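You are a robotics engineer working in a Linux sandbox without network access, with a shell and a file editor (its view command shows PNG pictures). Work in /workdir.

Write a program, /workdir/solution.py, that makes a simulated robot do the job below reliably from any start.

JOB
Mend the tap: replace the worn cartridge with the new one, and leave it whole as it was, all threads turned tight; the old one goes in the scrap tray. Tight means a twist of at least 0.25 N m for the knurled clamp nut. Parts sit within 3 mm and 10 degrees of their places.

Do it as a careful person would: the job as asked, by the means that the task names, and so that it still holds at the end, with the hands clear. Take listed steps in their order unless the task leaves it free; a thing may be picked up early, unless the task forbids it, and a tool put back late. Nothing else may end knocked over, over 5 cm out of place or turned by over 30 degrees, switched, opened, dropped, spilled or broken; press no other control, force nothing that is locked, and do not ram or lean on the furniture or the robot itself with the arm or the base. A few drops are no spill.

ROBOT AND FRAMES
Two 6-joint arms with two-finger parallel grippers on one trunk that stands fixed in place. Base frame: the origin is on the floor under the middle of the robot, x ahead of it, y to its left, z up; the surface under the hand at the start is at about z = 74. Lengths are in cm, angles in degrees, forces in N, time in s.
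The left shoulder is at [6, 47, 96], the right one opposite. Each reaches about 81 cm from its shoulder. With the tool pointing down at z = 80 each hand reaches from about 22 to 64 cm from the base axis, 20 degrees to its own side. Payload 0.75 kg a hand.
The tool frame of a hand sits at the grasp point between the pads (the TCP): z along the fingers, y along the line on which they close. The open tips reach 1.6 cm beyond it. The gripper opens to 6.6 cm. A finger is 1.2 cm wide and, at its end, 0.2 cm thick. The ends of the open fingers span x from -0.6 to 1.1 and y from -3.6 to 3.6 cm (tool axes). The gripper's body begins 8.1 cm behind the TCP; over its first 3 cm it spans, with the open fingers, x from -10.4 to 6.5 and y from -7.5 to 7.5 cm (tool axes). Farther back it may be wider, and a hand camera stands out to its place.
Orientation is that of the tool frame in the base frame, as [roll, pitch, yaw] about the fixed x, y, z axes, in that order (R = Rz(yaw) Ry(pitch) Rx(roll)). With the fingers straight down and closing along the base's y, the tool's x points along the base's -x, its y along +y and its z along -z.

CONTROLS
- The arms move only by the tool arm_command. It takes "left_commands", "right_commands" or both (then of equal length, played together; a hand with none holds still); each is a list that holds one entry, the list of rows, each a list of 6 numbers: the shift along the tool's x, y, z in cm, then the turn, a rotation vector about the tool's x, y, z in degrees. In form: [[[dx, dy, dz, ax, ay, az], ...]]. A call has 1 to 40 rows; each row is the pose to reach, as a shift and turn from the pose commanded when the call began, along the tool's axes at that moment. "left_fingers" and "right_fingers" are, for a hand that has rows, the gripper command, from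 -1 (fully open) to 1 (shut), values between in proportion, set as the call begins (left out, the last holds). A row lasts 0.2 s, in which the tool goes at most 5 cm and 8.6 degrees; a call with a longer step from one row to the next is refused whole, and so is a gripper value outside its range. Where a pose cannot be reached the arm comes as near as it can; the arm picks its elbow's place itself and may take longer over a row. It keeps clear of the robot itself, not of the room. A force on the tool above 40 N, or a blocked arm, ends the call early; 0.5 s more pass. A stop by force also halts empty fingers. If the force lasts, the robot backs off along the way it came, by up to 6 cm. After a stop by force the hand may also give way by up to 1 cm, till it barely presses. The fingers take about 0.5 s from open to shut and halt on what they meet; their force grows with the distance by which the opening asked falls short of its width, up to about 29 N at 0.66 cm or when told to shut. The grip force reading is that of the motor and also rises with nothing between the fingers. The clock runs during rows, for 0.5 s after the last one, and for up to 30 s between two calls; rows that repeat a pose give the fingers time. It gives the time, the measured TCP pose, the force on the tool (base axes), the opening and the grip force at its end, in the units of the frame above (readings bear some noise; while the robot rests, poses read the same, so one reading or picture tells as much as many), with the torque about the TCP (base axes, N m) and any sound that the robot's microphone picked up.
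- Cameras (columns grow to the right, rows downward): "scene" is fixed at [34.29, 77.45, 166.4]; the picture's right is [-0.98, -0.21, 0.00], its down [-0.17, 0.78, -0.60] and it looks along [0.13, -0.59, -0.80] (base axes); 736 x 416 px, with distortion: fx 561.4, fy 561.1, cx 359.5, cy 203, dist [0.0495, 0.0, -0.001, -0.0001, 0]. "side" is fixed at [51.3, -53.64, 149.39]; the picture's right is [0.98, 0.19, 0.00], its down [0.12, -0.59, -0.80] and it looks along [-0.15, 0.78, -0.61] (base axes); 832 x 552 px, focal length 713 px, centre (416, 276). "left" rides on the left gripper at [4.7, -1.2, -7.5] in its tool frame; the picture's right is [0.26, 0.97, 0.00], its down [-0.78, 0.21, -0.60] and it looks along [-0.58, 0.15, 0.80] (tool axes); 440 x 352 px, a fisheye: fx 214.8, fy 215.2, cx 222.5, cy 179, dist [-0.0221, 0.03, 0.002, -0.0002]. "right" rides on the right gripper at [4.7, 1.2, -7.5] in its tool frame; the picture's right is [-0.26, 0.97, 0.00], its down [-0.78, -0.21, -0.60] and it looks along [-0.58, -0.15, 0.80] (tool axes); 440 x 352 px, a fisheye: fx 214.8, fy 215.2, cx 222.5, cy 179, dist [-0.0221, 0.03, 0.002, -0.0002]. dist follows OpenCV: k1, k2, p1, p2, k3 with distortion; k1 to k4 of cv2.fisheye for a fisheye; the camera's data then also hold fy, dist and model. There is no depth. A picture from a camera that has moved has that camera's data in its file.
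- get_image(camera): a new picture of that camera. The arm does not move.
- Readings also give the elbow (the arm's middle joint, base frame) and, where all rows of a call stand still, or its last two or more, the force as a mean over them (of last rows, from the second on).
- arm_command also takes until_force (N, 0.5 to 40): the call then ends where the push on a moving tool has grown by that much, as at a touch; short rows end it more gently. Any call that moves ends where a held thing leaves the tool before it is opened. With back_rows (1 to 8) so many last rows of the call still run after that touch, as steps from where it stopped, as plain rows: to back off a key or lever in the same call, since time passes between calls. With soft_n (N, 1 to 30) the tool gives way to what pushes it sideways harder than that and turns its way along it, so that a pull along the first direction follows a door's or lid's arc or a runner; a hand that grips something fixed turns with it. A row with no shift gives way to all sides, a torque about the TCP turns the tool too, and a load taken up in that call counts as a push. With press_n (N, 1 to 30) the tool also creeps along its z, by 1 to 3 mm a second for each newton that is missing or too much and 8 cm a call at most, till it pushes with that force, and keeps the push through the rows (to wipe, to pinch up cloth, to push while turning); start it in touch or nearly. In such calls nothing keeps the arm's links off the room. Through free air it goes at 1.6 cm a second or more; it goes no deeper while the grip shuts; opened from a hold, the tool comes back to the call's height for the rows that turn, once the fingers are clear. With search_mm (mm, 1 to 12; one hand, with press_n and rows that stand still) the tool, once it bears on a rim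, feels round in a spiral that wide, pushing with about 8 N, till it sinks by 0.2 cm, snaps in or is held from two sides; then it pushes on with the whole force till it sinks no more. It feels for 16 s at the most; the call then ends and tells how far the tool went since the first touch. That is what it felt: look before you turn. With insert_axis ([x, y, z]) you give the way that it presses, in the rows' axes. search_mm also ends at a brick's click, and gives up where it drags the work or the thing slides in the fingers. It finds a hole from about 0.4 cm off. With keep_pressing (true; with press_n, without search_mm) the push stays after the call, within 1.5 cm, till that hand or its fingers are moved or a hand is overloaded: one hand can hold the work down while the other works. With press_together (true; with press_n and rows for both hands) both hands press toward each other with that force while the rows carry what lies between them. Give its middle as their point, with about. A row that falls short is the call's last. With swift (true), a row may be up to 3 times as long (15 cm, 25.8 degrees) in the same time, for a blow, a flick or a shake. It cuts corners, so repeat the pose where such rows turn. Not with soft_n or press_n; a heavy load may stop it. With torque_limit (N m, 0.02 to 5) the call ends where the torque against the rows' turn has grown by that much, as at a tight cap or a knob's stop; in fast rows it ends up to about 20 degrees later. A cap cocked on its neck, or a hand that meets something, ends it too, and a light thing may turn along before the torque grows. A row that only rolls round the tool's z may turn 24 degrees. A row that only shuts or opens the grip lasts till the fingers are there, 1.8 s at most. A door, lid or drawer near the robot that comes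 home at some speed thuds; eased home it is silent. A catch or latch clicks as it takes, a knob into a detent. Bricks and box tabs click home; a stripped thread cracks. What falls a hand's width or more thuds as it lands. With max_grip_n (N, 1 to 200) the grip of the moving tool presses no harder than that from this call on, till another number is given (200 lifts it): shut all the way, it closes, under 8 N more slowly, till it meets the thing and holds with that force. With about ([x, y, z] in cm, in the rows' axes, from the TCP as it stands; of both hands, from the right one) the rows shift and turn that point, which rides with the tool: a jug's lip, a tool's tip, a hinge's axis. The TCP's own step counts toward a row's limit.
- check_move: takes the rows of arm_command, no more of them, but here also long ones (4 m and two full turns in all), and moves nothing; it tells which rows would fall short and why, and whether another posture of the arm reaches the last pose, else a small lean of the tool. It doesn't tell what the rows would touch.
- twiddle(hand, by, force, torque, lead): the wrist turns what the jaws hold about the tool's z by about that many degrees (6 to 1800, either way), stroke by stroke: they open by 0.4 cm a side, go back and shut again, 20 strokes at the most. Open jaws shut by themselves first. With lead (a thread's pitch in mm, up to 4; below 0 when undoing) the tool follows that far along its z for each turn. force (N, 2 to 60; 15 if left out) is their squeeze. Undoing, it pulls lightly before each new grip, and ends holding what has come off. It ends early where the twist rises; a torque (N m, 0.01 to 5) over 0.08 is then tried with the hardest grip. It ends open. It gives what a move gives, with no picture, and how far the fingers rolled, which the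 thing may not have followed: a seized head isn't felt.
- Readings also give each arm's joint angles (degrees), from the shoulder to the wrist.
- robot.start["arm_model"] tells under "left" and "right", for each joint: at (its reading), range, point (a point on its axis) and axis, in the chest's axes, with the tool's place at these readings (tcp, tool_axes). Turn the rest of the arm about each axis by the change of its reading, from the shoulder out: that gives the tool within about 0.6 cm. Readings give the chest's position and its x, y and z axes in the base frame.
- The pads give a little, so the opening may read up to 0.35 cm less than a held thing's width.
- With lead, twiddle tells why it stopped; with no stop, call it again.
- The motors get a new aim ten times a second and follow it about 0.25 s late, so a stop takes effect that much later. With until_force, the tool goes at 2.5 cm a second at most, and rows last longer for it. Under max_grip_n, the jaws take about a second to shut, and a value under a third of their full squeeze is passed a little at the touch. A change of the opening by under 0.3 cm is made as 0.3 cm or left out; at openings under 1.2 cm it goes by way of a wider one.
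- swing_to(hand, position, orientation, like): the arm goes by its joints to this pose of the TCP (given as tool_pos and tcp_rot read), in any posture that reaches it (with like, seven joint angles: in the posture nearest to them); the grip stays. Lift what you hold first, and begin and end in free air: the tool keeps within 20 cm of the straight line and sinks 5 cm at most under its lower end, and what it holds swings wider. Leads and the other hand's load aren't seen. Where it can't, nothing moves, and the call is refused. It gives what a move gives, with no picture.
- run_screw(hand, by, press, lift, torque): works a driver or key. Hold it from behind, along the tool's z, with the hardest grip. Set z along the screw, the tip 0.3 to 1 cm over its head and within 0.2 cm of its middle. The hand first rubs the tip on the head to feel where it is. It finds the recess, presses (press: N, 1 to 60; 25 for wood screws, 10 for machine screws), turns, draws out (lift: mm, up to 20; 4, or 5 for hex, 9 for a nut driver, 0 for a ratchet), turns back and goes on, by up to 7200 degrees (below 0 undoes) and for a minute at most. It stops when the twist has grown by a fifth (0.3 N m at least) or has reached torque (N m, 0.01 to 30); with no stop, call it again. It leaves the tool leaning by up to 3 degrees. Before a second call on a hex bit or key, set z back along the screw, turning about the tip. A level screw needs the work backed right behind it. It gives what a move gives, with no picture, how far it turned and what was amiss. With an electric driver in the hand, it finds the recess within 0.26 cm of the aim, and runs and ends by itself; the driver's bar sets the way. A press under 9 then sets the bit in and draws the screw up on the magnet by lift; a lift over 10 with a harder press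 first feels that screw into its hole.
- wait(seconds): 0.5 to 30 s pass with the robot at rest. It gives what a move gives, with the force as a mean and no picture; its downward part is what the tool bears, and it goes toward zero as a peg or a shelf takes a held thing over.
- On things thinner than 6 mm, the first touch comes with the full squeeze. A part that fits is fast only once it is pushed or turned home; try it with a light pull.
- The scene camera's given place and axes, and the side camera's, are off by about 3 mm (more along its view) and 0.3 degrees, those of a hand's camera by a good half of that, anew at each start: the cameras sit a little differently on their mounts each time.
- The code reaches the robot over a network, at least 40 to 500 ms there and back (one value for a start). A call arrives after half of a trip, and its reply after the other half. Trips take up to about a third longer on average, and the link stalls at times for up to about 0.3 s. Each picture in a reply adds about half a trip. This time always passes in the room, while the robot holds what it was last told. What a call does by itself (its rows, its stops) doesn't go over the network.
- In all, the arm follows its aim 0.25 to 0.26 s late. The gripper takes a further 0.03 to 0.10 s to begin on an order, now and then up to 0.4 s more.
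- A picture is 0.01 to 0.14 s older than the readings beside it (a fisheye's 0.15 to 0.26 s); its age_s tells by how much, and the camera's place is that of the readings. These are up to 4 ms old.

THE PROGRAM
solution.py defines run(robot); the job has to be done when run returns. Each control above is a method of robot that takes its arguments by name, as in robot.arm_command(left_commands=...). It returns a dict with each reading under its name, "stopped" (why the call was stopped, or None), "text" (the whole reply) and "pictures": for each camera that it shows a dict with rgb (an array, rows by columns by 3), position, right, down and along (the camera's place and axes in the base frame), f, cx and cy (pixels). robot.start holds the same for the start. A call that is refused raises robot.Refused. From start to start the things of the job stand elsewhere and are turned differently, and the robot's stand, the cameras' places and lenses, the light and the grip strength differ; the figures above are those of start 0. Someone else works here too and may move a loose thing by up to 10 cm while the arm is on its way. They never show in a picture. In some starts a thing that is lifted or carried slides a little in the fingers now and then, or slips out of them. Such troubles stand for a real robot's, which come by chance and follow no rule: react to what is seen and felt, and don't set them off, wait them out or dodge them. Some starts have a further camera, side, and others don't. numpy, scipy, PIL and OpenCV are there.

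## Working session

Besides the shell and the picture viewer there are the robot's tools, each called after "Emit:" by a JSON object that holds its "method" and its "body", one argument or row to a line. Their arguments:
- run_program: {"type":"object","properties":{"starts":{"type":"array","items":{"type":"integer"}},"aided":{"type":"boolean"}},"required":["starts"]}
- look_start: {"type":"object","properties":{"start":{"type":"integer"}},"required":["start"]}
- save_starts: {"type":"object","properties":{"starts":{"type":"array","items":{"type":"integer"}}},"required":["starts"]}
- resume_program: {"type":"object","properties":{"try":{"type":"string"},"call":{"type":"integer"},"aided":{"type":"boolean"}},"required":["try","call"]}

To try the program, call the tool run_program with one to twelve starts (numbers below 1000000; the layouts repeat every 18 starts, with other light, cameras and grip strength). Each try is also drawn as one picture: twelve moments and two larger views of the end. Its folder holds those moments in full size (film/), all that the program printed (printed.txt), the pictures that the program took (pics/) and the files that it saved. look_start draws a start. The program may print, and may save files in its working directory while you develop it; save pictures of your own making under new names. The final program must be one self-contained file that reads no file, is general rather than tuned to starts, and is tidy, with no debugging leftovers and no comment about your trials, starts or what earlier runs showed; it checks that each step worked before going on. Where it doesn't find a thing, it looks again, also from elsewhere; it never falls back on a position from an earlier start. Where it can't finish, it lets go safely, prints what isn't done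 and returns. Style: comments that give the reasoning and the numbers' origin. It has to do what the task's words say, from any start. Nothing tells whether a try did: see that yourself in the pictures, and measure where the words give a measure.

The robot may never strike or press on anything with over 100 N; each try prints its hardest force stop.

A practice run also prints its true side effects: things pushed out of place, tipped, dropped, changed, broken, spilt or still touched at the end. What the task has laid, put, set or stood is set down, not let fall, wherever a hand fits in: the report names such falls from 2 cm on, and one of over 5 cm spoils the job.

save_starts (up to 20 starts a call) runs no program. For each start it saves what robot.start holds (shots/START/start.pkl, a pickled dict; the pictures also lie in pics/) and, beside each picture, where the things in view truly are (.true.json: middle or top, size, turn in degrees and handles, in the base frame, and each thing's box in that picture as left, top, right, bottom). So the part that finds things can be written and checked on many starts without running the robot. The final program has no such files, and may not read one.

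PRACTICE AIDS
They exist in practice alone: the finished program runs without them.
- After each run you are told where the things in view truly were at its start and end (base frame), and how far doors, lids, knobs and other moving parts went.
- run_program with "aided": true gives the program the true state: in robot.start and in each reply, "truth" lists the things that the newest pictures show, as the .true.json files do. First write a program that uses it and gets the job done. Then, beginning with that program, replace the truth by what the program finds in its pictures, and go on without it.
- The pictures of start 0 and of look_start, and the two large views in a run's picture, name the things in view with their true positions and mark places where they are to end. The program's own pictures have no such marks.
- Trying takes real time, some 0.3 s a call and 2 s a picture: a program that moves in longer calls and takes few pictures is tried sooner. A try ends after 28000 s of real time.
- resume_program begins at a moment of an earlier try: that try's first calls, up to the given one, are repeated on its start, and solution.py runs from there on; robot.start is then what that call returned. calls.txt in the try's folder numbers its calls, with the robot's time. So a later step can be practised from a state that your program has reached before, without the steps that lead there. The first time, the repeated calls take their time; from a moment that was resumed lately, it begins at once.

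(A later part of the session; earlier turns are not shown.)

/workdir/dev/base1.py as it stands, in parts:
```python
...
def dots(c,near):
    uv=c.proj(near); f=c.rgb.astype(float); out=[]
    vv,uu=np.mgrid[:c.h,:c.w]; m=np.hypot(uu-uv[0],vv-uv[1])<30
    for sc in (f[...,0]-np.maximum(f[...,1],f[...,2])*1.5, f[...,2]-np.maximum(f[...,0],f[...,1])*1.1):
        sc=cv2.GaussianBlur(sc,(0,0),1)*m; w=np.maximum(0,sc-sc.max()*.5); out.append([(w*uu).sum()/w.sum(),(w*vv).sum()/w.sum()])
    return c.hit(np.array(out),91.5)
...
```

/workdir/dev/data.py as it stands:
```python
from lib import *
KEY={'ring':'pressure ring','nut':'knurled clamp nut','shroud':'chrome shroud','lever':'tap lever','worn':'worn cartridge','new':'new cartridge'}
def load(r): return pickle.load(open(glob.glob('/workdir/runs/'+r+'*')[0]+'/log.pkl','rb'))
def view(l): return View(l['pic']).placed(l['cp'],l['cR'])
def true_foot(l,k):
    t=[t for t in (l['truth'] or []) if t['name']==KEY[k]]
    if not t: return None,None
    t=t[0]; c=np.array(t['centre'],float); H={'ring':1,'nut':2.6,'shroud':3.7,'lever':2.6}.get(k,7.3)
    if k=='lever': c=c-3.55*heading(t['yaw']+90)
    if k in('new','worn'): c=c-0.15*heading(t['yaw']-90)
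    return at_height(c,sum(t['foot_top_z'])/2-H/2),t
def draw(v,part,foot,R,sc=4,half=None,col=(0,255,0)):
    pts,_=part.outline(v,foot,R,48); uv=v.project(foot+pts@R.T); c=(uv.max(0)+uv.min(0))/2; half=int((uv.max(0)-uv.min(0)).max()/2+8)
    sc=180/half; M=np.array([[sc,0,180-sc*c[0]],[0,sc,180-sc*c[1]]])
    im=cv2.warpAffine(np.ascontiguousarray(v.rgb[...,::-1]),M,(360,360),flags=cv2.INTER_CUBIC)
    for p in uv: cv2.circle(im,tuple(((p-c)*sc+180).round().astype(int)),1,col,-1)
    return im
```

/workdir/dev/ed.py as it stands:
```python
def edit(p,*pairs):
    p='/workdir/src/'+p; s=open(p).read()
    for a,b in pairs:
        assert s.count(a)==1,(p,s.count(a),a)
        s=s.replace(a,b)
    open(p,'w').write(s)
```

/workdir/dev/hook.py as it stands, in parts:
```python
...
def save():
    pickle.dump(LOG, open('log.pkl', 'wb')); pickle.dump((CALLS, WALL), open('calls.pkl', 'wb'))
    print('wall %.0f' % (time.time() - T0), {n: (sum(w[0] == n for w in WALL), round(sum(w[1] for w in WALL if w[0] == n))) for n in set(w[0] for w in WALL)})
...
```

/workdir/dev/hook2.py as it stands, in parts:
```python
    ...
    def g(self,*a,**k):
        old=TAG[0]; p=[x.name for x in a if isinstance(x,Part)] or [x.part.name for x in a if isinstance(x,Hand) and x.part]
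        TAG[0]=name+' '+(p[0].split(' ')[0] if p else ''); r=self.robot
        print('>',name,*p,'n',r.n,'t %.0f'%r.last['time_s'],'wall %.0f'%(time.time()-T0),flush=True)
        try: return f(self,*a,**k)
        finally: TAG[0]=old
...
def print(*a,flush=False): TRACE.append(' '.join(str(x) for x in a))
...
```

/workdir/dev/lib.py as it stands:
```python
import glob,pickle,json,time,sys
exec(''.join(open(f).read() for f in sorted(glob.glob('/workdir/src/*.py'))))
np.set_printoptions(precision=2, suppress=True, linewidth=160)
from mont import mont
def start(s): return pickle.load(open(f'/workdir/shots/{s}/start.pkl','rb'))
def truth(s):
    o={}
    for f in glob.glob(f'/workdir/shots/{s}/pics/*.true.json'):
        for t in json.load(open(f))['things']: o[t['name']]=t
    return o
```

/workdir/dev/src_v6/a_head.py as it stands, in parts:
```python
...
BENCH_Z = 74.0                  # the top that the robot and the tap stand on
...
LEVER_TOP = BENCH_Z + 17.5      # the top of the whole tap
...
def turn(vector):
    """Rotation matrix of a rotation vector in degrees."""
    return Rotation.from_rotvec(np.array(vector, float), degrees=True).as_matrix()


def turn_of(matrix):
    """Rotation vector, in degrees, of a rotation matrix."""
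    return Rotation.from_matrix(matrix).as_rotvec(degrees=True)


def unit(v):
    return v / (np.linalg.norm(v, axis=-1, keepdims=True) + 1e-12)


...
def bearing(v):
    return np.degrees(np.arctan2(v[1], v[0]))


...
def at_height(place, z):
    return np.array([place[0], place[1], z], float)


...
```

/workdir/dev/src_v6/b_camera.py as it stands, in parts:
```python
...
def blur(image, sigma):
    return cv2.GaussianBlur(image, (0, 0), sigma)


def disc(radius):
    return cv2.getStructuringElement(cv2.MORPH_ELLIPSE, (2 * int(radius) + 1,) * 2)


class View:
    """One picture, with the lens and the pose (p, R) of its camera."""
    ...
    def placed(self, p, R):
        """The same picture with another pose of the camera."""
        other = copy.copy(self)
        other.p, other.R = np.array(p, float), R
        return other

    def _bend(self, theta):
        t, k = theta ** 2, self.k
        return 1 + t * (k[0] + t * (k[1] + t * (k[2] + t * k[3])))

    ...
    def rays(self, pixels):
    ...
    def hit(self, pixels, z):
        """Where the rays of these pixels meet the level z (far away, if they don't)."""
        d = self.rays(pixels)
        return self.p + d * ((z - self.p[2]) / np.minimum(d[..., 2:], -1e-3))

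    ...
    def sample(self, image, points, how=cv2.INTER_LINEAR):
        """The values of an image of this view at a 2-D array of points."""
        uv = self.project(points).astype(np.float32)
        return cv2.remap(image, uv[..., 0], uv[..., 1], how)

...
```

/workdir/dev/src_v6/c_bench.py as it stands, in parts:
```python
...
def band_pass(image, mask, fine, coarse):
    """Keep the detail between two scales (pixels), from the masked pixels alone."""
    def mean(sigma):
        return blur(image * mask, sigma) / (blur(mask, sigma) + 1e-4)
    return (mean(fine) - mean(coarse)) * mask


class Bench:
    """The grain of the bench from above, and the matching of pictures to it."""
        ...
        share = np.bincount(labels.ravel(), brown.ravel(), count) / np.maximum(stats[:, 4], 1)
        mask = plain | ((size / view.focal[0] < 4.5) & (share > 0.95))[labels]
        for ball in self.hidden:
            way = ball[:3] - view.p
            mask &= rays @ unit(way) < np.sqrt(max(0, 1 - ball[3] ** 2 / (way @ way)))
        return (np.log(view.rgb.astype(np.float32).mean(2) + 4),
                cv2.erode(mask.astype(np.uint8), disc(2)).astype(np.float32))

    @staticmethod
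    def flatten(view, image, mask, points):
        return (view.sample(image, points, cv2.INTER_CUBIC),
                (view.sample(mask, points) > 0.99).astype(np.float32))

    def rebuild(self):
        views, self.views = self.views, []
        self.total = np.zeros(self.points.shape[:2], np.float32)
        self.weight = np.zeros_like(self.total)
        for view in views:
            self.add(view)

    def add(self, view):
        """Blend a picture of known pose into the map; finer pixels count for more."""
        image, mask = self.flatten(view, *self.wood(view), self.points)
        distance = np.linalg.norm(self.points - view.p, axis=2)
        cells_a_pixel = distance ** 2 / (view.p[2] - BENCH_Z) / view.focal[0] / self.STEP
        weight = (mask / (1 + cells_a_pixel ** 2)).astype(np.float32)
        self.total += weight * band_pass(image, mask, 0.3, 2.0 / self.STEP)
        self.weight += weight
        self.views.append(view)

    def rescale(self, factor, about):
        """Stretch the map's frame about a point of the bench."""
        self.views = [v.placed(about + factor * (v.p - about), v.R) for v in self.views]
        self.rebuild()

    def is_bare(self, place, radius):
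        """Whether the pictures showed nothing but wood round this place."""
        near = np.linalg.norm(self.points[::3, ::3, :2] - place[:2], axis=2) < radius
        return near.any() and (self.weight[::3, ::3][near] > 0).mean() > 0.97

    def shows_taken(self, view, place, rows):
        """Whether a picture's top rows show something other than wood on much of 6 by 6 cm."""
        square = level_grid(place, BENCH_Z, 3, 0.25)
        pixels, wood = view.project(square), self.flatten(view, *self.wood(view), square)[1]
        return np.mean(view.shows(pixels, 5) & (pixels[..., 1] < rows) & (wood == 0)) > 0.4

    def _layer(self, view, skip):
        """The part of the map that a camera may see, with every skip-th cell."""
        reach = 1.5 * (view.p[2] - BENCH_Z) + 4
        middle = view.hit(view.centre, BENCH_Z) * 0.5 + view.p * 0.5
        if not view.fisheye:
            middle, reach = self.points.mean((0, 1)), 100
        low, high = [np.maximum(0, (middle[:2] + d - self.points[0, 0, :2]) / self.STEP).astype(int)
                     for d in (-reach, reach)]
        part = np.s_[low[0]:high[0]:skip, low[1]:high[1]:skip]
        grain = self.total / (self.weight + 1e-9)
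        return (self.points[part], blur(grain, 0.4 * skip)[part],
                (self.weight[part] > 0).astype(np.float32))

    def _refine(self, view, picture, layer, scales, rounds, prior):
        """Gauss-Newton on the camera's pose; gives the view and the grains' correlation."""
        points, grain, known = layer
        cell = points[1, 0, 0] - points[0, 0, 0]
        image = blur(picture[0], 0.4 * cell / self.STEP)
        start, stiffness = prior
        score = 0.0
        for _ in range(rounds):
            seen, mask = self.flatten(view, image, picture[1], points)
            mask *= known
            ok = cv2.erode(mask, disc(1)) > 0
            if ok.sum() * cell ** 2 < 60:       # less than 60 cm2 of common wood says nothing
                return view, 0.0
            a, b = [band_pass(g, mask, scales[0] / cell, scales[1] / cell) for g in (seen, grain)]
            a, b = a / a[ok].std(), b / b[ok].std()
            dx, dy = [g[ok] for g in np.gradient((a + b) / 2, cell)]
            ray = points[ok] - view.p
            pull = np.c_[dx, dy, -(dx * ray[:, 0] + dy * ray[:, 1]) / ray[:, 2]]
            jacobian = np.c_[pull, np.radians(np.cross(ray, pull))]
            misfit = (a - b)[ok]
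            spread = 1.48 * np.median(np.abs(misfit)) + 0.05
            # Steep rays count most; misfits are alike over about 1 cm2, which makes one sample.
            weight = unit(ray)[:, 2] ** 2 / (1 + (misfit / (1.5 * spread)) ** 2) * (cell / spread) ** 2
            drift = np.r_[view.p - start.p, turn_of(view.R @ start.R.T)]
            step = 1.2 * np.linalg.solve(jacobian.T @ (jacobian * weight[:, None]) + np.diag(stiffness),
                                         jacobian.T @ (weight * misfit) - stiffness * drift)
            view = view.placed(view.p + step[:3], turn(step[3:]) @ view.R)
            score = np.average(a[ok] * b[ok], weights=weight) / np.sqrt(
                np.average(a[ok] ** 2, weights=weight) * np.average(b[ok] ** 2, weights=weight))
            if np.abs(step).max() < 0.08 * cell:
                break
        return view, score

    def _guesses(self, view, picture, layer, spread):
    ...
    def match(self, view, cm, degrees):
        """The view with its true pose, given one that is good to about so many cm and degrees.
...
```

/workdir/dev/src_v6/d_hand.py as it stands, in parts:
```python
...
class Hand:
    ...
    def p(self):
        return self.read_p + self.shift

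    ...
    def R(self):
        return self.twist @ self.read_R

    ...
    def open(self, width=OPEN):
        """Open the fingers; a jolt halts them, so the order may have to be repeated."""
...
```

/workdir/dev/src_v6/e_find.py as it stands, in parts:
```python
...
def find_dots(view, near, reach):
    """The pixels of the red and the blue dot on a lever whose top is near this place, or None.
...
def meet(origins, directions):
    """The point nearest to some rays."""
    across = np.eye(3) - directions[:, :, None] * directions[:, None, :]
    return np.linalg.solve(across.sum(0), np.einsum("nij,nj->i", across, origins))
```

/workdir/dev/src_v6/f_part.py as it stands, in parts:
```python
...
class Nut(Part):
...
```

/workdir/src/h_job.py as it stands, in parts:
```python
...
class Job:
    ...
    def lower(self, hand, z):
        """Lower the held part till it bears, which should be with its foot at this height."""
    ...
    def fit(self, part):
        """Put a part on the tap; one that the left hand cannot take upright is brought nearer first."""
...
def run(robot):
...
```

View /workdir/v/a.png

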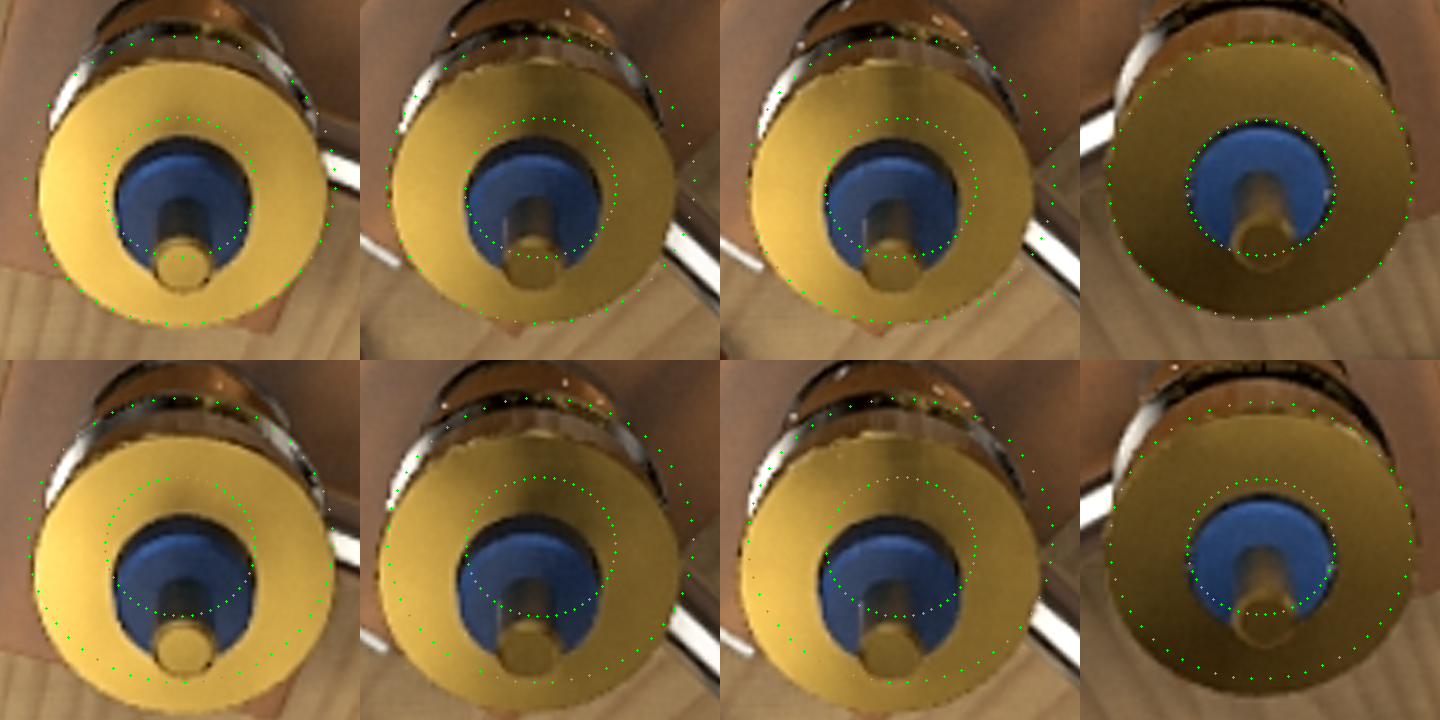

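```bash
cd /workdir/dev; ls ../runs/*/log.pkl | wc -l; nproc; cat > t2.py <<'E'
from data import *
from multiprocessing import Pool
def one(f):
    L=pickle.load(open(f,'rb')); part=Nut(); out=[]; ref=None
    for i,l in enumerate(L):
        if l['tag'].startswith(('take_off clamp','screw_on','check_seat clamp')):
            ft,t=true_foot(l,'nut')
            if ft is None or ft[2]<84: continue
            v=view(l)
            if ref is None: ref=l['fits'][0][1] if l.get('fits') else None
            if ref is None: continue
            q,f_,Q=part.fit(v,at_height(ref,ft[2]),np.eye(3),0.9,0.8,2)
            if not out: ref=f_
            out.append('%4d %.2f %5.2f %5.2f %5.2f|'%(bearing(-l['R'][:,0]),q,*(f_-at_height(ref,ft[2]))))
            if len(out)==5: break
    return f.split('/')[-2].ljust(12)+' '.join(out)
fs=[f for f in sorted(glob.glob('/workdir/runs/*/log.pkl')) if f.split('/')[-2]>='027']
with Pool(4) as p:
    for r in p.imap(one,fs):
        if len(r)>14: print(r)
E
python3 t2.py
```

```text
104
2
027_start20   65 0.77  0.00  0.00  0.03|  173 0.82  0.02 -0.10  0.02|   63 0.83  0.01 -0.03  0.03|  134 0.94  0.01 -0.01 -0.00|  -58 0.81  0.05 -0.09  0.09|
027_start22   52 0.72  0.00  0.00  0.03|  165 0.76 -0.00 -0.04 -0.01|   53 0.66  0.03  0.10 -0.04|  123 0.88  0.01  0.08  0.04|  -47 0.79  0.06  0.02  0.01|
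027_start24   63 0.71  0.00  0.00  0.02|  170 0.78  0.00 -0.08 -0.07|   63 0.69  0.02  0.10 -0.20|  129 0.89 -0.02 -0.02 -0.09|  -83 0.76  0.06 -0.14 -0.04|
027_start25   52 0.68  0.00  0.00 -0.08|  158 0.72 -0.02  0.01 -0.11|   53 0.80  0.01  0.06 -0.17|  117 0.92 -0.01  0.02 -0.06|  -55 0.78  0.03 -0.03 -0.04|
027_start27   55 0.64  0.00  0.00  0.08|  166 0.66  0.05 -0.07  0.04|   53 0.69  0.04 -0.03 -0.02|  126 0.87  0.05  0.03  0.06|  -64 0.73  0.08  0.01  0.10|
027_start28   54 0.75  0.00  0.00 -0.05|  165 0.85 -0.00 -0.11 -0.06|   53 0.77  0.03  0.03 -0.13|  125 0.89 -0.00  0.02 -0.07|  -61 0.78  0.07 -0.07 -0.04|
027_start30   61 0.72  0.00  0.00  0.00|  174 0.82 -0.00  0.00 -0.05|
027_start31   62 0.74  0.00  0.00 -0.07|  178 0.78 -0.02 -0.09 -0.16|   63 0.71  0.01 -0.01 -0.13|  136 0.93 -0.03 -0.07 -0.16|  -51 0.75  0.04 -0.11 -0.04|
027_start32   56 0.83  0.00  0.00 -0.00|  166 0.80  0.00  0.00  0.02|   57 0.79 -0.00  0.05 -0.05|  125 0.92  0.04  0.09  0.01|  -39 0.73  0.06  0.03 -0.01|
027_start33   67 0.80  0.00  0.00  0.03|  177 0.81 -0.01 -0.14 -0.06|   64 0.82 -0.02 -0.05  0.05|  137 0.91 -0.02 -0.06 -0.01|  -78 0.78  0.09 -0.10  0.05|
027_start34   53 0.70  0.00  0.00  0.05|  162 0.78  0.03 -0.01 -0.00|   53 0.82  0.02  0.09 -0.02|  122 0.91  0.05  0.14  0.08|  -57 0.78  0.08  0.09  0.06|
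027_start35   56 0.70  0.00  0.00  0.10|  162 0.80  0.07 -0.01  0.00|   53 0.82  0.01 -0.00  0.10|  122 0.88  0.06  0.04  0.03|  -66 0.80  0.12 -0.01  0.02|
028_start20   65 0.76  0.00  0.00  0.04|  173 0.79  0.03 -0.10  0.01|   63 0.85  0.02 -0.01  0.02|  134 0.91  0.02  0.03 -0.01|  -43 0.80  0.07 -0.07  0.06|
028_start30   61 0.68  0.00  0.00 -0.01|  174 0.79  0.03 -0.00 -0.01|   62 0.80  0.01  0.02 -0.05|  132 0.91 -0.01  0.01 -0.05|  -61 0.81  0.07 -0.01  0.03|
028_start32   57 0.73  0.00  0.00  0.01|  166 0.81  0.03 -0.01  0.03|   57 0.83  0.01 -0.03  0.01|  125 0.81  0.02  0.07 -0.04|  -42 0.78  0.06  0.03  0.04|
028_start36   65 0.71  0.00  0.00 -0.00|  175 0.79  0.00 -0.03 -0.05|   64 0.84 -0.00  0.06 -0.07|  135 0.90 -0.01  0.02 -0.04|  -55 0.78  0.07 -0.04  0.02|
028_start37   60 0.75  0.00  0.00 -0.02|  169 0.72  0.01 -0.17 -0.03|   61 0.76  0.02  0.01 -0.12|  128 0.88 -0.02 -0.16 -0.08|  -39 0.74  0.06 -0.16  0.00|
028_start39   59 0.75  0.00  0.00  0.13|  167 0.82  0.04 -0.07 -0.01|
028_start40   52 0.77  0.00  0.00  0.03|  164 0.83  0.05 -0.02  0.02|   53 0.86  0.00  0.01  0.01|  123 0.84  0.03 -0.04  0.03|  -48 0.76  0.05  0.03  0.07|
028_start41   53 0.69  0.00  0.00 -0.04|  165 0.75  0.01 -0.00 -0.02|   54 0.77  0.00  0.18 -0.13|  124 0.87 -0.02  0.13 -0.09|  -55 0.76  0.01  0.06  0.05|
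028_start42   62 0.74  0.00  0.00 -0.01|  170 0.77  0.02 -0.07 -0.05|   62 0.83  0.00  0.01 -0.05|  129 0.90 -0.01 -0.05 -0.05|  -19 0.72  0.06 -0.00 -0.05|
028_start43   52 0.80  0.00  0.00  0.01|  158 0.79 -0.01 -0.03 -0.17|   53 0.81  0.03  0.02 -0.08|  117 0.82  0.01  0.03 -0.00|  -82 0.83  0.08 -0.11 -0.13|
028_start44   53 0.82  0.00  0.00 -0.09|  167 0.84 -0.04 -0.19 -0.17|   53 0.79  0.00  0.01 -0.14|  123 0.91 -0.01 -0.05 -0.10|  -66 0.82  0.05 -0.15 -0.15|
028_start45   55 0.77  0.00  0.00  0.11|  165 0.85  0.06 -0.06  0.06|   53 0.85  0.01 -0.02  0.10|  125 0.88  0.08 -0.05  0.12|  -64 0.76  0.11 -0.07  0.11|
032_start12   61 0.73  0.00  0.00  0.04|  176 0.80  0.03 -0.04 -0.04|
032_start14   57 0.69  0.00  0.00  0.05|  166 0.75  0.01 -0.11 -0.02|
032_start2    65 0.68  0.00  0.00 -0.00|  171 0.78  0.03 -0.07  0.05|
032_start3    61 0.67  0.00  0.00  0.09|  165 0.75  0.04 -0.12  0.05|
032_start7    52 0.80  0.00  0.00  0.02|  160 0.80 -0.01 -0.13  0.01|   52 0.73 -0.00  0.01 -0.02|  118 0.91  0.01 -0.11  0.03|  -49 0.79  0.03 -0.08  0.05|
032_start8    54 0.71  0.00  0.00  0.08|  167 0.71  0.04 -0.07  0.07|
033_start12   61 0.76  0.00  0.00  0.03|  176 0.80  0.05 -0.02 -0.01|
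033_start17   56 0.66  0.00  0.00 -0.02|  159 0.82  0.03  0.06  0.01|
033_start2    65 0.70  0.00  0.00  0.02|  171 0.80  0.07 -0.04  0.08|   63 0.74  0.01 -0.02 -0.02|  129 0.92  0.01 -0.10  0.05|  -58 0.75  0.07 -0.05  0.11|
033_start3    61 0.74  0.00  0.00  0.06|  166 0.77  0.01 -0.16 -0.01|
033_start5    52 0.73  0.00  0.00 -0.02|  166 0.73 -0.01  0.01 -0.04|   53 0.80 -0.03  0.09 -0.03|  125 0.85 -0.02  0.05 -0.04|  -64 0.79  0.03 -0.04  0.02|
033_start8    54 0.72  0.00  0.00  0.09|  166 0.69  0.05 -0.03  0.11|
036_start0    63 0.72  0.00  0.00  0.03|  173 0.72  0.03 -0.12 -0.04|
036_start1    60 0.82  0.00  0.00  0.06|  170 0.79  0.04 -0.05  0.05|
036_start10   54 0.73  0.00  0.00 -0.09|  164 0.75 -0.02 -0.11 -0.07|
036_start11   62 0.75  0.00  0.00 -0.04|  170 0.69  0.03 -0.05 -0.02|
036_start13   63 0.63  0.00  0.00 -0.07|  178 0.73  0.02 -0.09 -0.14|
036_start15   68 0.68  0.00  0.00  0.10|  173 0.74  0.05 -0.14  0.02|
036_start16   53 0.76  0.00  0.00  0.17|  164 0.80  0.09 -0.01  0.06|
036_start4    51 0.76  0.00  0.00  0.08|  164 0.80  0.02  0.02 -0.01|
036_start5    52 0.72  0.00  0.00 -0.04|  166 0.72  0.01  0.01 -0.05|
036_start6    62 0.80  0.00  0.00  0.11|  169 0.76  0.03 -0.04  0.04|
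036_start7    52 0.78  0.00  0.00  0.06|  160 0.77 -0.01 -0.10 -0.02|
036_start9    55 0.74  0.00  0.00 -0.02|  163 0.75  0.00 -0.15 -0.03|
038_start49   63 0.77  0.00  0.00  0.05|  178 0.72  0.01 -0.01  0.00|   64 0.83  0.04  0.00 -0.02|  137 0.84 -0.01 -0.03 -0.02|  -54 0.85  0.09 -0.04  0.03|
038_start53   56 0.69  0.00  0.00 -0.03|  158 0.74  0.01 -0.02  0.02|   52 0.71  0.01 -0.04 -0.05|  117 0.87 -0.01 -0.00 -0.02|  -83 0.81  0.07 -0.10  0.05|
038_start54   65 0.68  0.00  0.00  0.01|  173 0.84  0.02 -0.05  0.01|   63 0.76  0.01 -0.00 -0.01|  132 0.98  0.00 -0.04  0.03|  -41 0.78  0.07 -0.01  0.08|
038_start55   61 0.81  0.00  0.00  0.05|  170 0.75  0.03 -0.08  0.02|   62 0.89 -0.03 -0.02  0.06|  128 0.91 -0.02 -0.09  0.08|  -79 0.82  0.06 -0.12  0.05|
038_start57   59 0.76  0.00  0.00 -0.08|  165 0.81  0.04 -0.02 -0.02|   56 0.90  0.00  0.09 -0.13|  124 0.96 -0.00  0.04 -0.05|  -41 0.77  0.06 -0.03 -0.01|
040_start58   52 0.81  0.00  0.00  0.05|  165 0.83  0.01 -0.00  0.01|   53 0.87  0.02 -0.01 -0.05|  125 0.92  0.02 -0.03 -0.01|  -60 0.78  0.06 -0.07  0.02|
040_start63   56 0.78  0.00  0.00 -0.09|  165 0.82  0.02 -0.36 -0.11|   53 0.79  0.00  0.06 -0.19|  124 0.90  0.07 -0.10  0.10|  -87 0.81  0.21 -0.57 -0.03|
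040_start65   63 0.74  0.00  0.00  0.08|  170 0.75  0.04 -0.14  0.02|   63 0.82  0.03  0.03  0.09|  130 0.83  0.04 -0.07  0.04|  -38 0.75  0.07 -0.04  0.13|
040_start66   61 0.73  0.00  0.00  0.07|  176 0.76  0.03 -0.12  0.03|   62 0.78 -0.02 -0.03  0.16|  136 0.85  0.04  0.08  0.01|  -54 0.78  0.06  0.05  0.11|
```

```bash
cd /workdir; head -60 runs/040_start63/trace.txt | cut -c1-150; cat runs/040_start63/pics/000_scene.json | head -c 1200; echo; cat runs/040_start58/pics/000_scene.json | head -c 1200; python3 - <<'E'
from PIL import Image
W=Image.new('RGB',(1760,416+352*1))
for i,n in enumerate(['000_scene','005_scene']):
    W.paste(Image.open(f'/workdir/runs/040_start63/pics/{n}.png'),(760*i,0))
import glob
for i,f in enumerate(sorted(glob.glob('/workdir/runs/040_start63/pics/0[0-3]?_left.png'))[1:5]): W.paste(Image.open(f),(440*i,416))
W.save('/workdir/v/a.png')
E
```

```text
> survey n 0 t 0 wall 0
      look 0 left score 0.78 [-0.48  0.32  0.44] [-1.81 -4.92  0.05]
      look 1 left score 0.74 [-0.27  0.27  0.15] [-0.94 -5.    1.18]
    tray [49.92 -6.62 74.  ] T [49.6, -5.9] y120 t0 z74.0
> take_off lever n 18 t 39 wall 47
    fit 5 lever q 0.74 [49.5  15.06 88.52] d [ 0.37 -0.16 -0.38] tilt 2.0 yaw 1.0 T [52.6, 15.0] y-90 t0 z88.9
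    grip left 0 calls 7 w 4.08 j6 36 held [ 0.15 -0.    1.92] F [-3.6  1.4  0.5]
    press 30 up  3s d [0.   0.09 4.85] F [-3.3  0.9 -4. ] | anchored d [-0.06  0.04 -0.12] F [ 5.4 -5.2  1.7] foot [49.02 15.27 93.64] w 4.08
> stand_aside lever n 31 t 57 wall 70
    fit 6 lever q 0.51 [44.45 34.22 93.41] d [ 0.04 -0.06 -0.04] tilt 0.1 yaw -0.3 T [48.3, 34.0] y-92 t1 z93.3
    fit 6 lever q 0.81 [44.91 34.25 92.96] d [ 0.5  -0.02 -0.48] tilt 1.4 yaw -0.3 T [48.3, 34.0] y-92 t1 z93.3
> set_down lever n 33 t 60 wall 78
    press 3   5s d [-0.02  0.   -1.94] F [0.2 0.2 0.8] | anchored d [-0.05  0.03 -0.01] F [ 1.7 -1.2 -2.5] foot [42.03 34.07 74.17] w 4.08
    fit 7 lever q 0.76 [42.06 32.25 73.94] d [ 0.03 -1.82 -0.06] tilt 0.2 yaw -7.1 T [45.2, 32.4] y-98 t0 z74.0
> take_off shroud n 39 t 72 wall 94
    fit 8 shroud q 0.71 [49.21 15.26 85.05] d [ 0.07  0.04 -0.05] tilt 0.9 yaw -0.0 T [49.0, 15.0] y-90 t0 z85.1
    grip left 0 calls 6 w 5.48 j6 89 held [ 0.29 -0.01  2.47] F [-1.   1.1  6.5]
    press 30 up  3s d [-0.18  0.1   4.01] F [-0.5 -0.1 -2.8] | anchored d [-0.04  0.03  0.04] F [ 4.7 -3.4  0.3] foot [48.88 15.43 89.15] w 5.48
> stand_aside shroud n 51 t 91 wall 117
    fit 9 shroud q 0.79 [38.86 38.61 92.48] d [ 0.08 -0.02 -0.08] tilt 0.7 yaw -68.2 T [38.9, 39.2] y-157 t3 z93.1
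    fit 9 shroud q 0.79 [38.9  38.58 92.44] d [ 0.13 -0.05 -0.12] tilt 0.9 yaw -68.2 T [38.9, 39.2] y-157 t3 z93.1
> set_down shroud n 54 t 97 wall 127
    press 3   5s d [ 0.06  0.   -1.79] F [1.8 0.  1.4] | anchored d [-0.03 -0.03 -0.01] F [ 0.  -0.3 -2.8] foot [36.12 39.83 74.4 ] w 5.48
    press 3   4s d [ 0.11  0.   -1.3 ] F [-2.4  0.6  7. ] | anchored d [ 0.   -0.01 -0.01] F [ 0.9 -0.7  0.2] foot [36.23 39.81 73.09] w 5.48
    fit 10 shroud q 0.67 [36.51 38.82 73.93] d [ 0.28 -0.99 -0.07] tilt 0.3 yaw -67.3 T [36.1, 40.1] y-158 t0 z74.0
> take_off clamp nut n 62 t 113 wall 149
    fit 11 clamp nu q 0.77 [49.24 15.28 85.42] d [ 0.05  0.03 -0.08] tilt 0.5 yaw -0.0 T [49.0, 15.0] y-90 t0 z85.5
    roll 320.0 -> 319.7 Mz -0.06 p [49.19 15.06 87.62] F [ 3.2 -2.9  6.1] w 4.85
    roll 320.0 -> 319.5 Mz -0.06 p [49.07 15.19 87.34] F [ 4.1 -2.1  5.7] w 4.85
    roll 320.0 -> 319.2 Mz -0.09 p [49.07 15.26 87.42] F [ 1.7 -0.9  4.5] w 4.85
    roll 320.0 -> 319.6 Mz -0.06 p [49.11 15.18 87.47] F [-0.1  0.   1.6] w 4.85
    roll 320.0 -> 319.4 Mz -0.01 p [49.11 15.2  87.54] F [ 2.4 -1.5  1.6] w 4.85
    press 8 up  3s d [-0.29  0.19  1.02] F [ 0.6 -0.2 -4.4] | anchored d [-0.02  0.01 -0.07] F [ 7.1 -5.3  0.5] foot [48.88 15.49 87.05] w 4.85
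    press 30 up  3s d [-0.1   0.07  4.7 ] F [ 1.6 -0.9 -3.5] | anchored d [-0.04  0.01  0.05] F [ 3.4 -2.   1.1] foot [48.7 15.6 91.8] w 4.85
> stand_aside clamp nut n 96 t 187 wall 239
    fit 13 clamp nu q 0.91 [48.31 41.4  92.99] d [-0.27  0.19 -0.12] tilt 0.2 yaw -132.7 T [48.6, 42.1] y-75 t3 z93.6
    fit 13 clamp nu q 0.93 [48.29 41.41 93.  ] d [-0.3   0.19 -0.1 ] tilt 0.6 yaw -132.7 T [48.6, 42.1] y-75 t3 z93.6
> set_down clamp nut n 101 t 196 wall 257
    press 3   5s d [-0.03  0.01 -2.13] F [-0.2 -0.4  1.8] | anchored d [-0.04  0.   -0.03] F [ 1.9  0.  -1.6] foot [46.13 41.91 74.16] w 4.85
    fit 14 clamp nu q 0.70 [46.1  41.61 73.92] d [-0.04 -0.3  -0.08] tilt 0.4 yaw -132.2 T [46.1, 42.8] y-76 t0 z74.0
> take_off pressure ring n 107 t 208 wall 272
    fit 15 pressure q 0.72 [49.15 15.34 86.53] d [-0.07  0.07 -0.07] tilt 0.1 yaw -0.0 T [48.9, 15.1] y-90 t1 z86.6
    grip left 0 calls 7 w 3.72 j6 89 held [ 0.26 -0.01  1.95] F [-2.8  1.8  3.8]
    press 30 up  3s d [-0.08  0.05  4.55] F [-1.9  0.9 -1.5] | anchored d [ 0.02 -0.01  0.02] F [ 1.5 -1.7 -0.7] foot [49.05 15.39 91.17] w 3.72
> stand_aside pressure ring n 120 t 231 wall 292
    fit 16 pressure q 0.81 [34.92 17.2  93.65] d [ 0.06 -0.1  -0.09] tilt 0.9 yaw -101.0 T [34.1, 17.3] y171 t3 z93.7
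    fit 16 pressure q 0.80 [34.96 17.19 93.6 ] d [ 0.1  -0.11 -0.15] tilt 2.6 yaw -100.9 T [34.1, 17.3] y171 t3 z93.7
> set_down pressure ring n 123 t 237 wall 302
    press 3   5s d [-0.06  0.02 -1.95] F [0.8 0.2 1.9] | anchored d [-0.02  0.01 -0.08] F [ 1.8 -2.5 -1.2] foot [32.23 19.93 74.2 ] w 3.72
    fit 17 pressure q 0.92 [31.82 19.4  73.97] d [-0.4  -0.54 -0.03] tilt 0.2 yaw -100.1 T [31.2, 19.9] y170 t0 z74.0
> scrap worn cartridge n 129 t 249 wall 315
> take_off worn cartridge n 129 t 249 wall 315
    fit 18 worn car q 0.83 [49.23 15.27 83.61] d [ 0.01 -0.    0.31] tilt 1.5 yaw 0.0 T [48.8, 15.0] y-90 t1 z83.3
    grip left 0 calls 10 w 2.09 j6 89 held [ 0.24 -0.07  5.28] F [-5.6  4.7  0.5]
    press 30 up  3s d [0.   0.04 4.54] F [-1.6  1.2 -2.7] | anchored d [-0.01  0.    0.02] F [ 1.3 -1.5 -0.6] foot [48.94 15.5  87.86] w 2.07
> stand_aside worn cartridge n 145 t 273 wall 336
    fit 19 worn car q 0.66 [38.04  0.67 90.98] d [-0.04 -0.07 -0.01] tilt 1.1 yaw -108.4 T [37.6, 1.2] y162 t2 z90.9
    fit 19 worn car q 0.69 [37.99  0.67 90.92] d [-0.09 -0.07 -0.07] tilt 1.6 yaw -108.4 T [37.6, 1.2] y162 t2 z90.9
> set_down worn cartridge n 148 t 280 wall 346
    press 3   4s d [ 0.19 -0.31 -1.74] F [-0.2  0.6  9.4] | anchored d [-0.02  0.02  0.  ] F [ 1.3 -0.8 -0.5] foot [36.28  3.77 74.02] w 2.06
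{"position": [31.06, 72.88, 143.57], "right": [-0.9681, -0.2507, 0.0], "down": [-0.1487, 0.5742, -0.8051], "along": [0.2018, -0.7794, -0.5931], "f": 561.4, "cx": 359.5, "cy": 203.0, "fy": 561.1, "dist": [0.0495, 0.0, -0.001, -0.0001, 0], "model": "radial", "age_s": 0.057}
{"position": [32.63, 67.14, 161.6], "right": [-0.9522, -0.3055, 0.0], "down": [-0.2287, 0.713, -0.6628], "along": [0.2025, -0.6311, -0.7488], "f": 561.4, "cx": 359.5, "cy": 203.0, "fy": 561.1, "dist": [0.0495, 0.0, -0.001, -0.0001, 0], "model": "radial", "age_s": 0.032}
```

View /workdir/v/a.png

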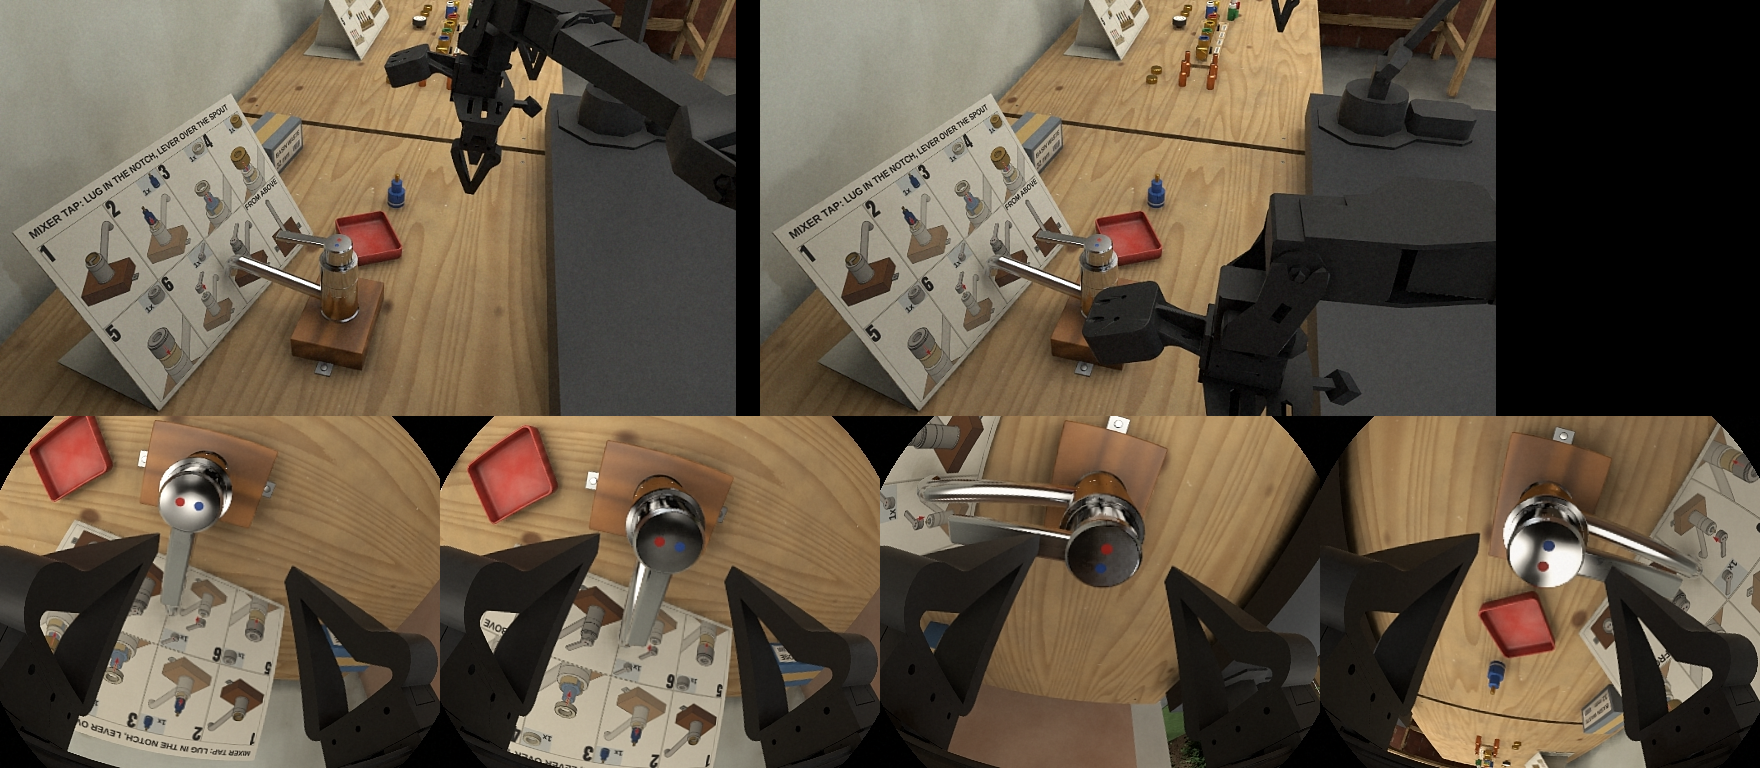

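```bash
cd /workdir/dev
python3 - <<'E'
from ed import edit
edit('c_bench.py',
('''    def _refine(self, view, picture, layer, scales, rounds, prior):
        """Gauss-Newton on the camera's pose; gives the view and the grains' correlation."""
        points, grain, known = layer
        cell = points[1, 0, 0] - points[0, 0, 0]
        image = blur(picture[0], 0.4 * cell / self.STEP)
        start, stiffness = prior
        score = 0.0
        for _ in range(rounds):
            seen, mask = self.flatten(view, image, picture[1], points)
            mask *= known
            ok = cv2.erode(mask, disc(1)) > 0
            if ok.sum() * cell ** 2 < 60:       # less than 60 cm2 of common wood says nothing
                return view, 0.0
            a, b = [band_pass(g, mask, scales[0] / cell, scales[1] / cell) for g in (seen, grain)]
            a, b = a / a[ok].std(), b / b[ok].std()
            dx, dy = [g[ok] for g in np.gradient((a + b) / 2, cell)]
            ray = points[ok] - view.p
            pull = np.c_[dx, dy, -(dx * ray[:, 0] + dy * ray[:, 1]) / ray[:, 2]]
            jacobian = np.c_[pull, np.radians(np.cross(ray, pull))]
            misfit = (a - b)[ok]
            spread = 1.48 * np.median(np.abs(misfit)) + 0.05
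            # Steep rays count most; misfits are alike over about 1 cm2, which makes one sample.
            weight = unit(ray)[:, 2] ** 2 / (1 + (misfit / (1.5 * spread)) ** 2) * (cell / spread) ** 2
            drift = np.r_[view.p - start.p, turn_of(view.R @ start.R.T)]
            step = 1.2 * np.linalg.solve(jacobian.T @ (jacobian * weight[:, None]) + np.diag(stiffness),
                                         jacobian.T @ (weight * misfit) - stiffness * drift)
            view = view.placed(view.p + step[:3], turn(step[3:]) @ view.R)
            score = np.average(a[ok] * b[ok], weights=weight) / np.sqrt(
                np.average(a[ok] ** 2, weights=weight) * np.average(b[ok] ** 2, weights=weight))
            if np.abs(step).max() < 0.08 * cell:
                break
        return view, score
''','''    @staticmethod
    def _compare(points, first, second, scales, eyes):
        """Compare two flattened pictures, each with its mask.

        Gives their correlation, their weighted misfits, and how these fall with the shift and turn
        of each camera at `eyes` (of the first picture; of the second they rise).
        """
        cell, mask = points[1, 0, 0] - points[0, 0, 0], first[1] * second[1]
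        ok = cv2.erode(mask, disc(1)) > 0
        if ok.sum() * cell ** 2 < 60:       # less than 60 cm2 of common wood says nothing
            return 0.0, np.zeros(0), np.zeros((len(eyes), 0, 6))
        a, b = [band_pass(g, mask, scales[0] / cell, scales[1] / cell) for g in (first[0], second[0])]
        a, b = a / a[ok].std(), b / b[ok].std()
        dx, dy = [g[ok] for g in np.gradient((a + b) / 2, cell)]
        a, b = a[ok], b[ok]
        # Misfits are alike over about 1 cm2, which makes one sample; steep rays count most.
        spread = 1.48 * np.median(np.abs(a - b)) + 0.05
        weight, slopes = cell / spread / np.hypot(1, (a - b) / (1.5 * spread)), []
        for ray in (points[ok] - eye for eye in eyes):
            pull = np.c_[dx, dy, -(dx * ray[:, 0] + dy * ray[:, 1]) / ray[:, 2]]
            slopes.append(np.c_[pull, np.radians(np.cross(ray, pull))])
            weight = weight * -unit(ray)[:, 2]
        return unit(weight * a) @ unit(weight * b), weight * (a - b), weight[:, None] * np.array(slopes)

    def _refine(self, view, picture, layer, scales, rounds, prior):
        """Gauss-Newton on the camera's pose; gives the view and the grains' correlation."""
        points, *grain = layer
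        cell = points[1, 0, 0] - points[0, 0, 0]
        image = blur(picture[0], 0.4 * cell / self.STEP)
        start, stiffness = prior
        score = 0.0
        for _ in range(rounds):
            seen = self.flatten(view, image, picture[1], points)
            score, misfit, (slopes,) = self._compare(points, seen, grain, scales, [view.p])
            step = 1.2 * np.linalg.solve(slopes.T @ slopes + np.diag(stiffness),
                                         slopes.T @ misfit - stiffness * view.offset(start))
            view = view.moved(step)
            if np.abs(step).max() < 0.08 * cell:
                break
        return view, score

    def adjust(self):
        """Move all cameras of the map at once, till each two of their pictures agree.

        A fixed camera that looks aslant and is half a degree off stretches the map by some per
        cent.  Pictures from several sides agree only on the true plane, so this undoes it.
        """
        points, given, count = self.points[::2, ::2], self.views, len(self.views)
        pictures = [(blur(image, 0.8), mask) for image, mask in map(self.wood, given)]
        stiffness = np.repeat([1 / (2.0 if view.fisheye else 0.4) ** 2 for view in given], 6)
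        for scales in [(0.5, 2.5)] * 2 + [(0.25, 1.2)] * 6:
            seen = [self.flatten(view, *picture, points) for view, picture in zip(self.views, pictures)]
            normal = np.diag(stiffness)
            pull = -stiffness * np.concatenate([v.offset(g) for v, g in zip(self.views, given)])
            for i, j in itertools.combinations(range(count), 2):
                _, misfit, slopes = self._compare(points, seen[i], seen[j], scales,
                                                  [self.views[i].p, self.views[j].p])
                slopes, unknowns = np.c_[slopes[0], -slopes[1]], np.r_[6 * i:6 * i + 6, 6 * j:6 * j + 6]
                normal[np.ix_(unknowns, unknowns)] += slopes.T @ slopes
                pull[unknowns] += slopes.T @ misfit
            steps = 1.2 * np.linalg.solve(normal, pull).reshape(count, 6)
            self.views = [view.moved(step) for view, step in zip(self.views, steps)]
        self.rebuild()
'''))
edit('b_camera.py',
('''    def _bend(self, theta):''','''    def moved(self, step):
        """The same picture with the camera shifted and turned by six numbers."""
        return self.placed(self.p + step[:3], turn(step[3:]) @ self.R)

    def offset(self, other):
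        """The shift and turn that take another view's camera to this one's."""
        return np.r_[self.p - other.p, turn_of(self.R @ other.R.T)]

    def _bend(self, theta):'''))
E
cat > t3.py <<'E'
from data import *
from multiprocessing import Pool
from PIL import Image
def pic(f):
    d=json.load(open(f[:-3]+'json')); d['rgb']=np.array(Image.open(f).convert('RGB')); return d
def raw(l):
    v=View(l['pic']); R=v.R@l['mount_R'].T
    return v
def survey(run,L,adjust):
    sc=sorted(glob.glob(run+'/pics/*_scene.png'))[:2]; s0=View(pic(sc[0])); views=[View(pic(sc[1])).placed(s0.p,s0.R),s0]
    b=Bench(); block=next(x for x in map(find_block,views) if x is not None)
    b.hidden=np.array([[*block[:2],z,4.0] for z in (79,83,87,91)])
    for v in views: b.add(v)
    top=at_height(block,LEVER_TOP); dots=[]; sc=[]
    for i,l in enumerate(L[:5]):
        v,s=b.match(view(l),0.6,1); sc.append(s)
        d=find_dots(v,top,4 if i==0 else 1)
        if s>(0.6 if adjust else 0.8): b.add(v)
        if d is not None: top=v.hit(d,LEVER_TOP).mean(0); dots.append((len(b.views)-1 if adjust else v,d))
    t0=time.time()
    if adjust: b.adjust(); dots=[(b.views[i],d) for i,d in dots]
    t0=time.time()-t0
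    o=np.array([v.p for v,d in dots]); r=np.array([v.rays(d) for v,d in dots])
    red,blue=meet(o,r[:,0]),meet(o,r[:,1]); top=(red+blue)/2
    miss=np.sqrt(np.mean([np.sum(np.cross(x-o,r[:,k])**2,1) for k,x in enumerate((red,blue))]))
    b.hidden=np.array([[*top[:2],z,3.5] for z in (79,83,87,91)]); k=(LEVER_TOP-BENCH_Z)/(top[2]-BENCH_Z); b.rescale(k,at_height(top,BENCH_Z))
    return b,top,miss,k,turn_of(b.views[0].R@s0.R.T),t0
def one(run):
    L=pickle.load(open(run+'/log.pkl','rb')); txt=[]
    tl=[t for t in L[1]['truth'] if t['name']=='chrome shroud'] or [t for t in L[5]['truth'] if t['name']=='chrome shroud']; tt=np.array(tl[0]['centre'])
    for adjust in (0,1):
        b,top,miss,k,rot,t0=survey(run,L,adjust); out=[]; off=at_height(top-tt,0); ne=0; far=[]
        for l in L:
            if l['tag'].startswith(('take_off clamp','screw_on','check_seat clamp')) and ne<5:
                ft,t=true_foot(l,'nut')
                if ft is None or ft[2]<84: continue
                ne+=1; v,s=b.match(view(l),1,2); q,f,Q=Nut().fit(v,ft+off,np.eye(3),0.9,0.8,2); out.append(f-ft-off)
            elif l['tag'].startswith(('stand_aside','set_down')) and l.get('fits') and l['fits'][0][0] in('Shroud','Nut','Ring') and len(far)<6:
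                k_=l['fits'][0][0]; ft,t=true_foot(l,k_.lower())
                if ft is None: continue
                v,s=b.match(view(l),1.5,2); fo,Ro=l['fits'][0][7:9]; w=view(l); f=v.p+v.R@w.R.T@(fo-w.p); far.append(f-ft-off)
        out=np.array(out); far=np.array(far)
        txt.append('%s miss %.3f k %.3f rot %s nut xy %.2f z %.2f | far xy %.2f z %.2f t %.1f'%(run.split('/')[-1],miss,k,rot,np.linalg.norm(out[:,:2]-out[:,:2].mean(0),axis=1).max(),np.abs(out[:,2]).max(),np.linalg.norm(far[:,:2],axis=1).max(),np.abs(far[:,2]).max(),t0))
    return '\n'.join(txt)
if __name__=='__main__':
    cv2.setNumThreads(1)
    runs=sorted(sum((glob.glob('/workdir/runs/'+a+'*') for a in sys.argv[1:]),[]))
    with Pool(2) as p:
        for r in p.imap(one,runs): print(r,flush=True)
E
OMP_NUM_THREADS=1 OPENBLAS_NUM_THREADS=1 python3 t3.py 040 038
```

```text
038_start49 miss 0.036 k 0.992 rot [0. 0. 0.] nut xy 0.06 z 0.05 | far xy 0.24 z 0.05 t 0.0
038_start49 miss 0.039 k 0.997 rot [-0.17 -0.08  0.02] nut xy 0.04 z 0.12 | far xy 0.20 z 0.09 t 4.3
038_start53 miss 0.078 k 0.991 rot [0. 0. 0.] nut xy 0.10 z 0.10 | far xy 0.36 z 0.10 t 0.0
038_start53 miss 0.064 k 0.991 rot [-0.22  0.01 -0.  ] nut xy 0.10 z 0.07 | far xy 0.40 z 0.10 t 4.2
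038_start54 miss 0.084 k 1.002 rot [0. 0. 0.] nut xy 0.06 z 0.09 | far xy 0.26 z 0.13 t 0.0
038_start54 miss 0.059 k 1.008 rot [ 0.02 -0.04 -0.01] nut xy 0.06 z 0.23 | far xy 0.10 z 0.34 t 3.7
038_start55 miss 0.094 k 0.982 rot [0. 0. 0.] nut xy 0.08 z 0.08 | far xy 0.32 z 0.29 t 0.0
038_start55 miss 0.050 k 0.986 rot [-0.13  0.24 -0.02] nut xy 0.08 z 0.05 | far xy 0.26 z 0.28 t 3.5
038_start57 miss 0.045 k 0.987 rot [0. 0. 0.] nut xy 0.10 z 0.15 | far xy 0.39 z 0.21 t 0.0
038_start57 miss 0.065 k 0.984 rot [-0.08 -0.42 -0.03] nut xy 0.11 z 0.13 | far xy 0.48 z 0.21 t 4.4
040_start58 miss 0.049 k 0.988 rot [0. 0. 0.] nut xy 0.07 z 0.06 | far xy 0.43 z 0.07 t 0.0
040_start58 miss 0.052 k 0.984 rot [-0.28 -0.    0.  ] nut xy 0.08 z 0.13 | far xy 0.58 z 0.22 t 4.8
040_start63 miss 0.405 k 1.007 rot [0. 0. 0.] nut xy 0.13 z 0.54 | far xy 0.49 z 0.62 t 0.0
040_start63 miss 0.096 k 0.995 rot [ 0.05  0.18 -0.07] nut xy 0.06 z 0.17 | far xy 0.38 z 0.67 t 3.4
040_start65 miss 0.077 k 0.989 rot [0. 0. 0.] nut xy 0.10 z 0.10 | far xy 2.43 z 0.16 t 0.0
040_start65 miss 0.056 k 0.990 rot [0.   0.17 0.01] nut xy 0.08 z 0.10 | far xy 2.34 z 0.15 t 3.7
040_start66 miss 0.057 k 0.995 rot [0. 0. 0.] nut xy 0.15 z 0.15 | far xy 0.20 z 0.08 t 0.0
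040_start66 miss 0.040 k 0.992 rot [-0.17 -0.15 -0.02] nut xy 0.12 z 0.14 | far xy 0.30 z 0.09 t 4.2
```

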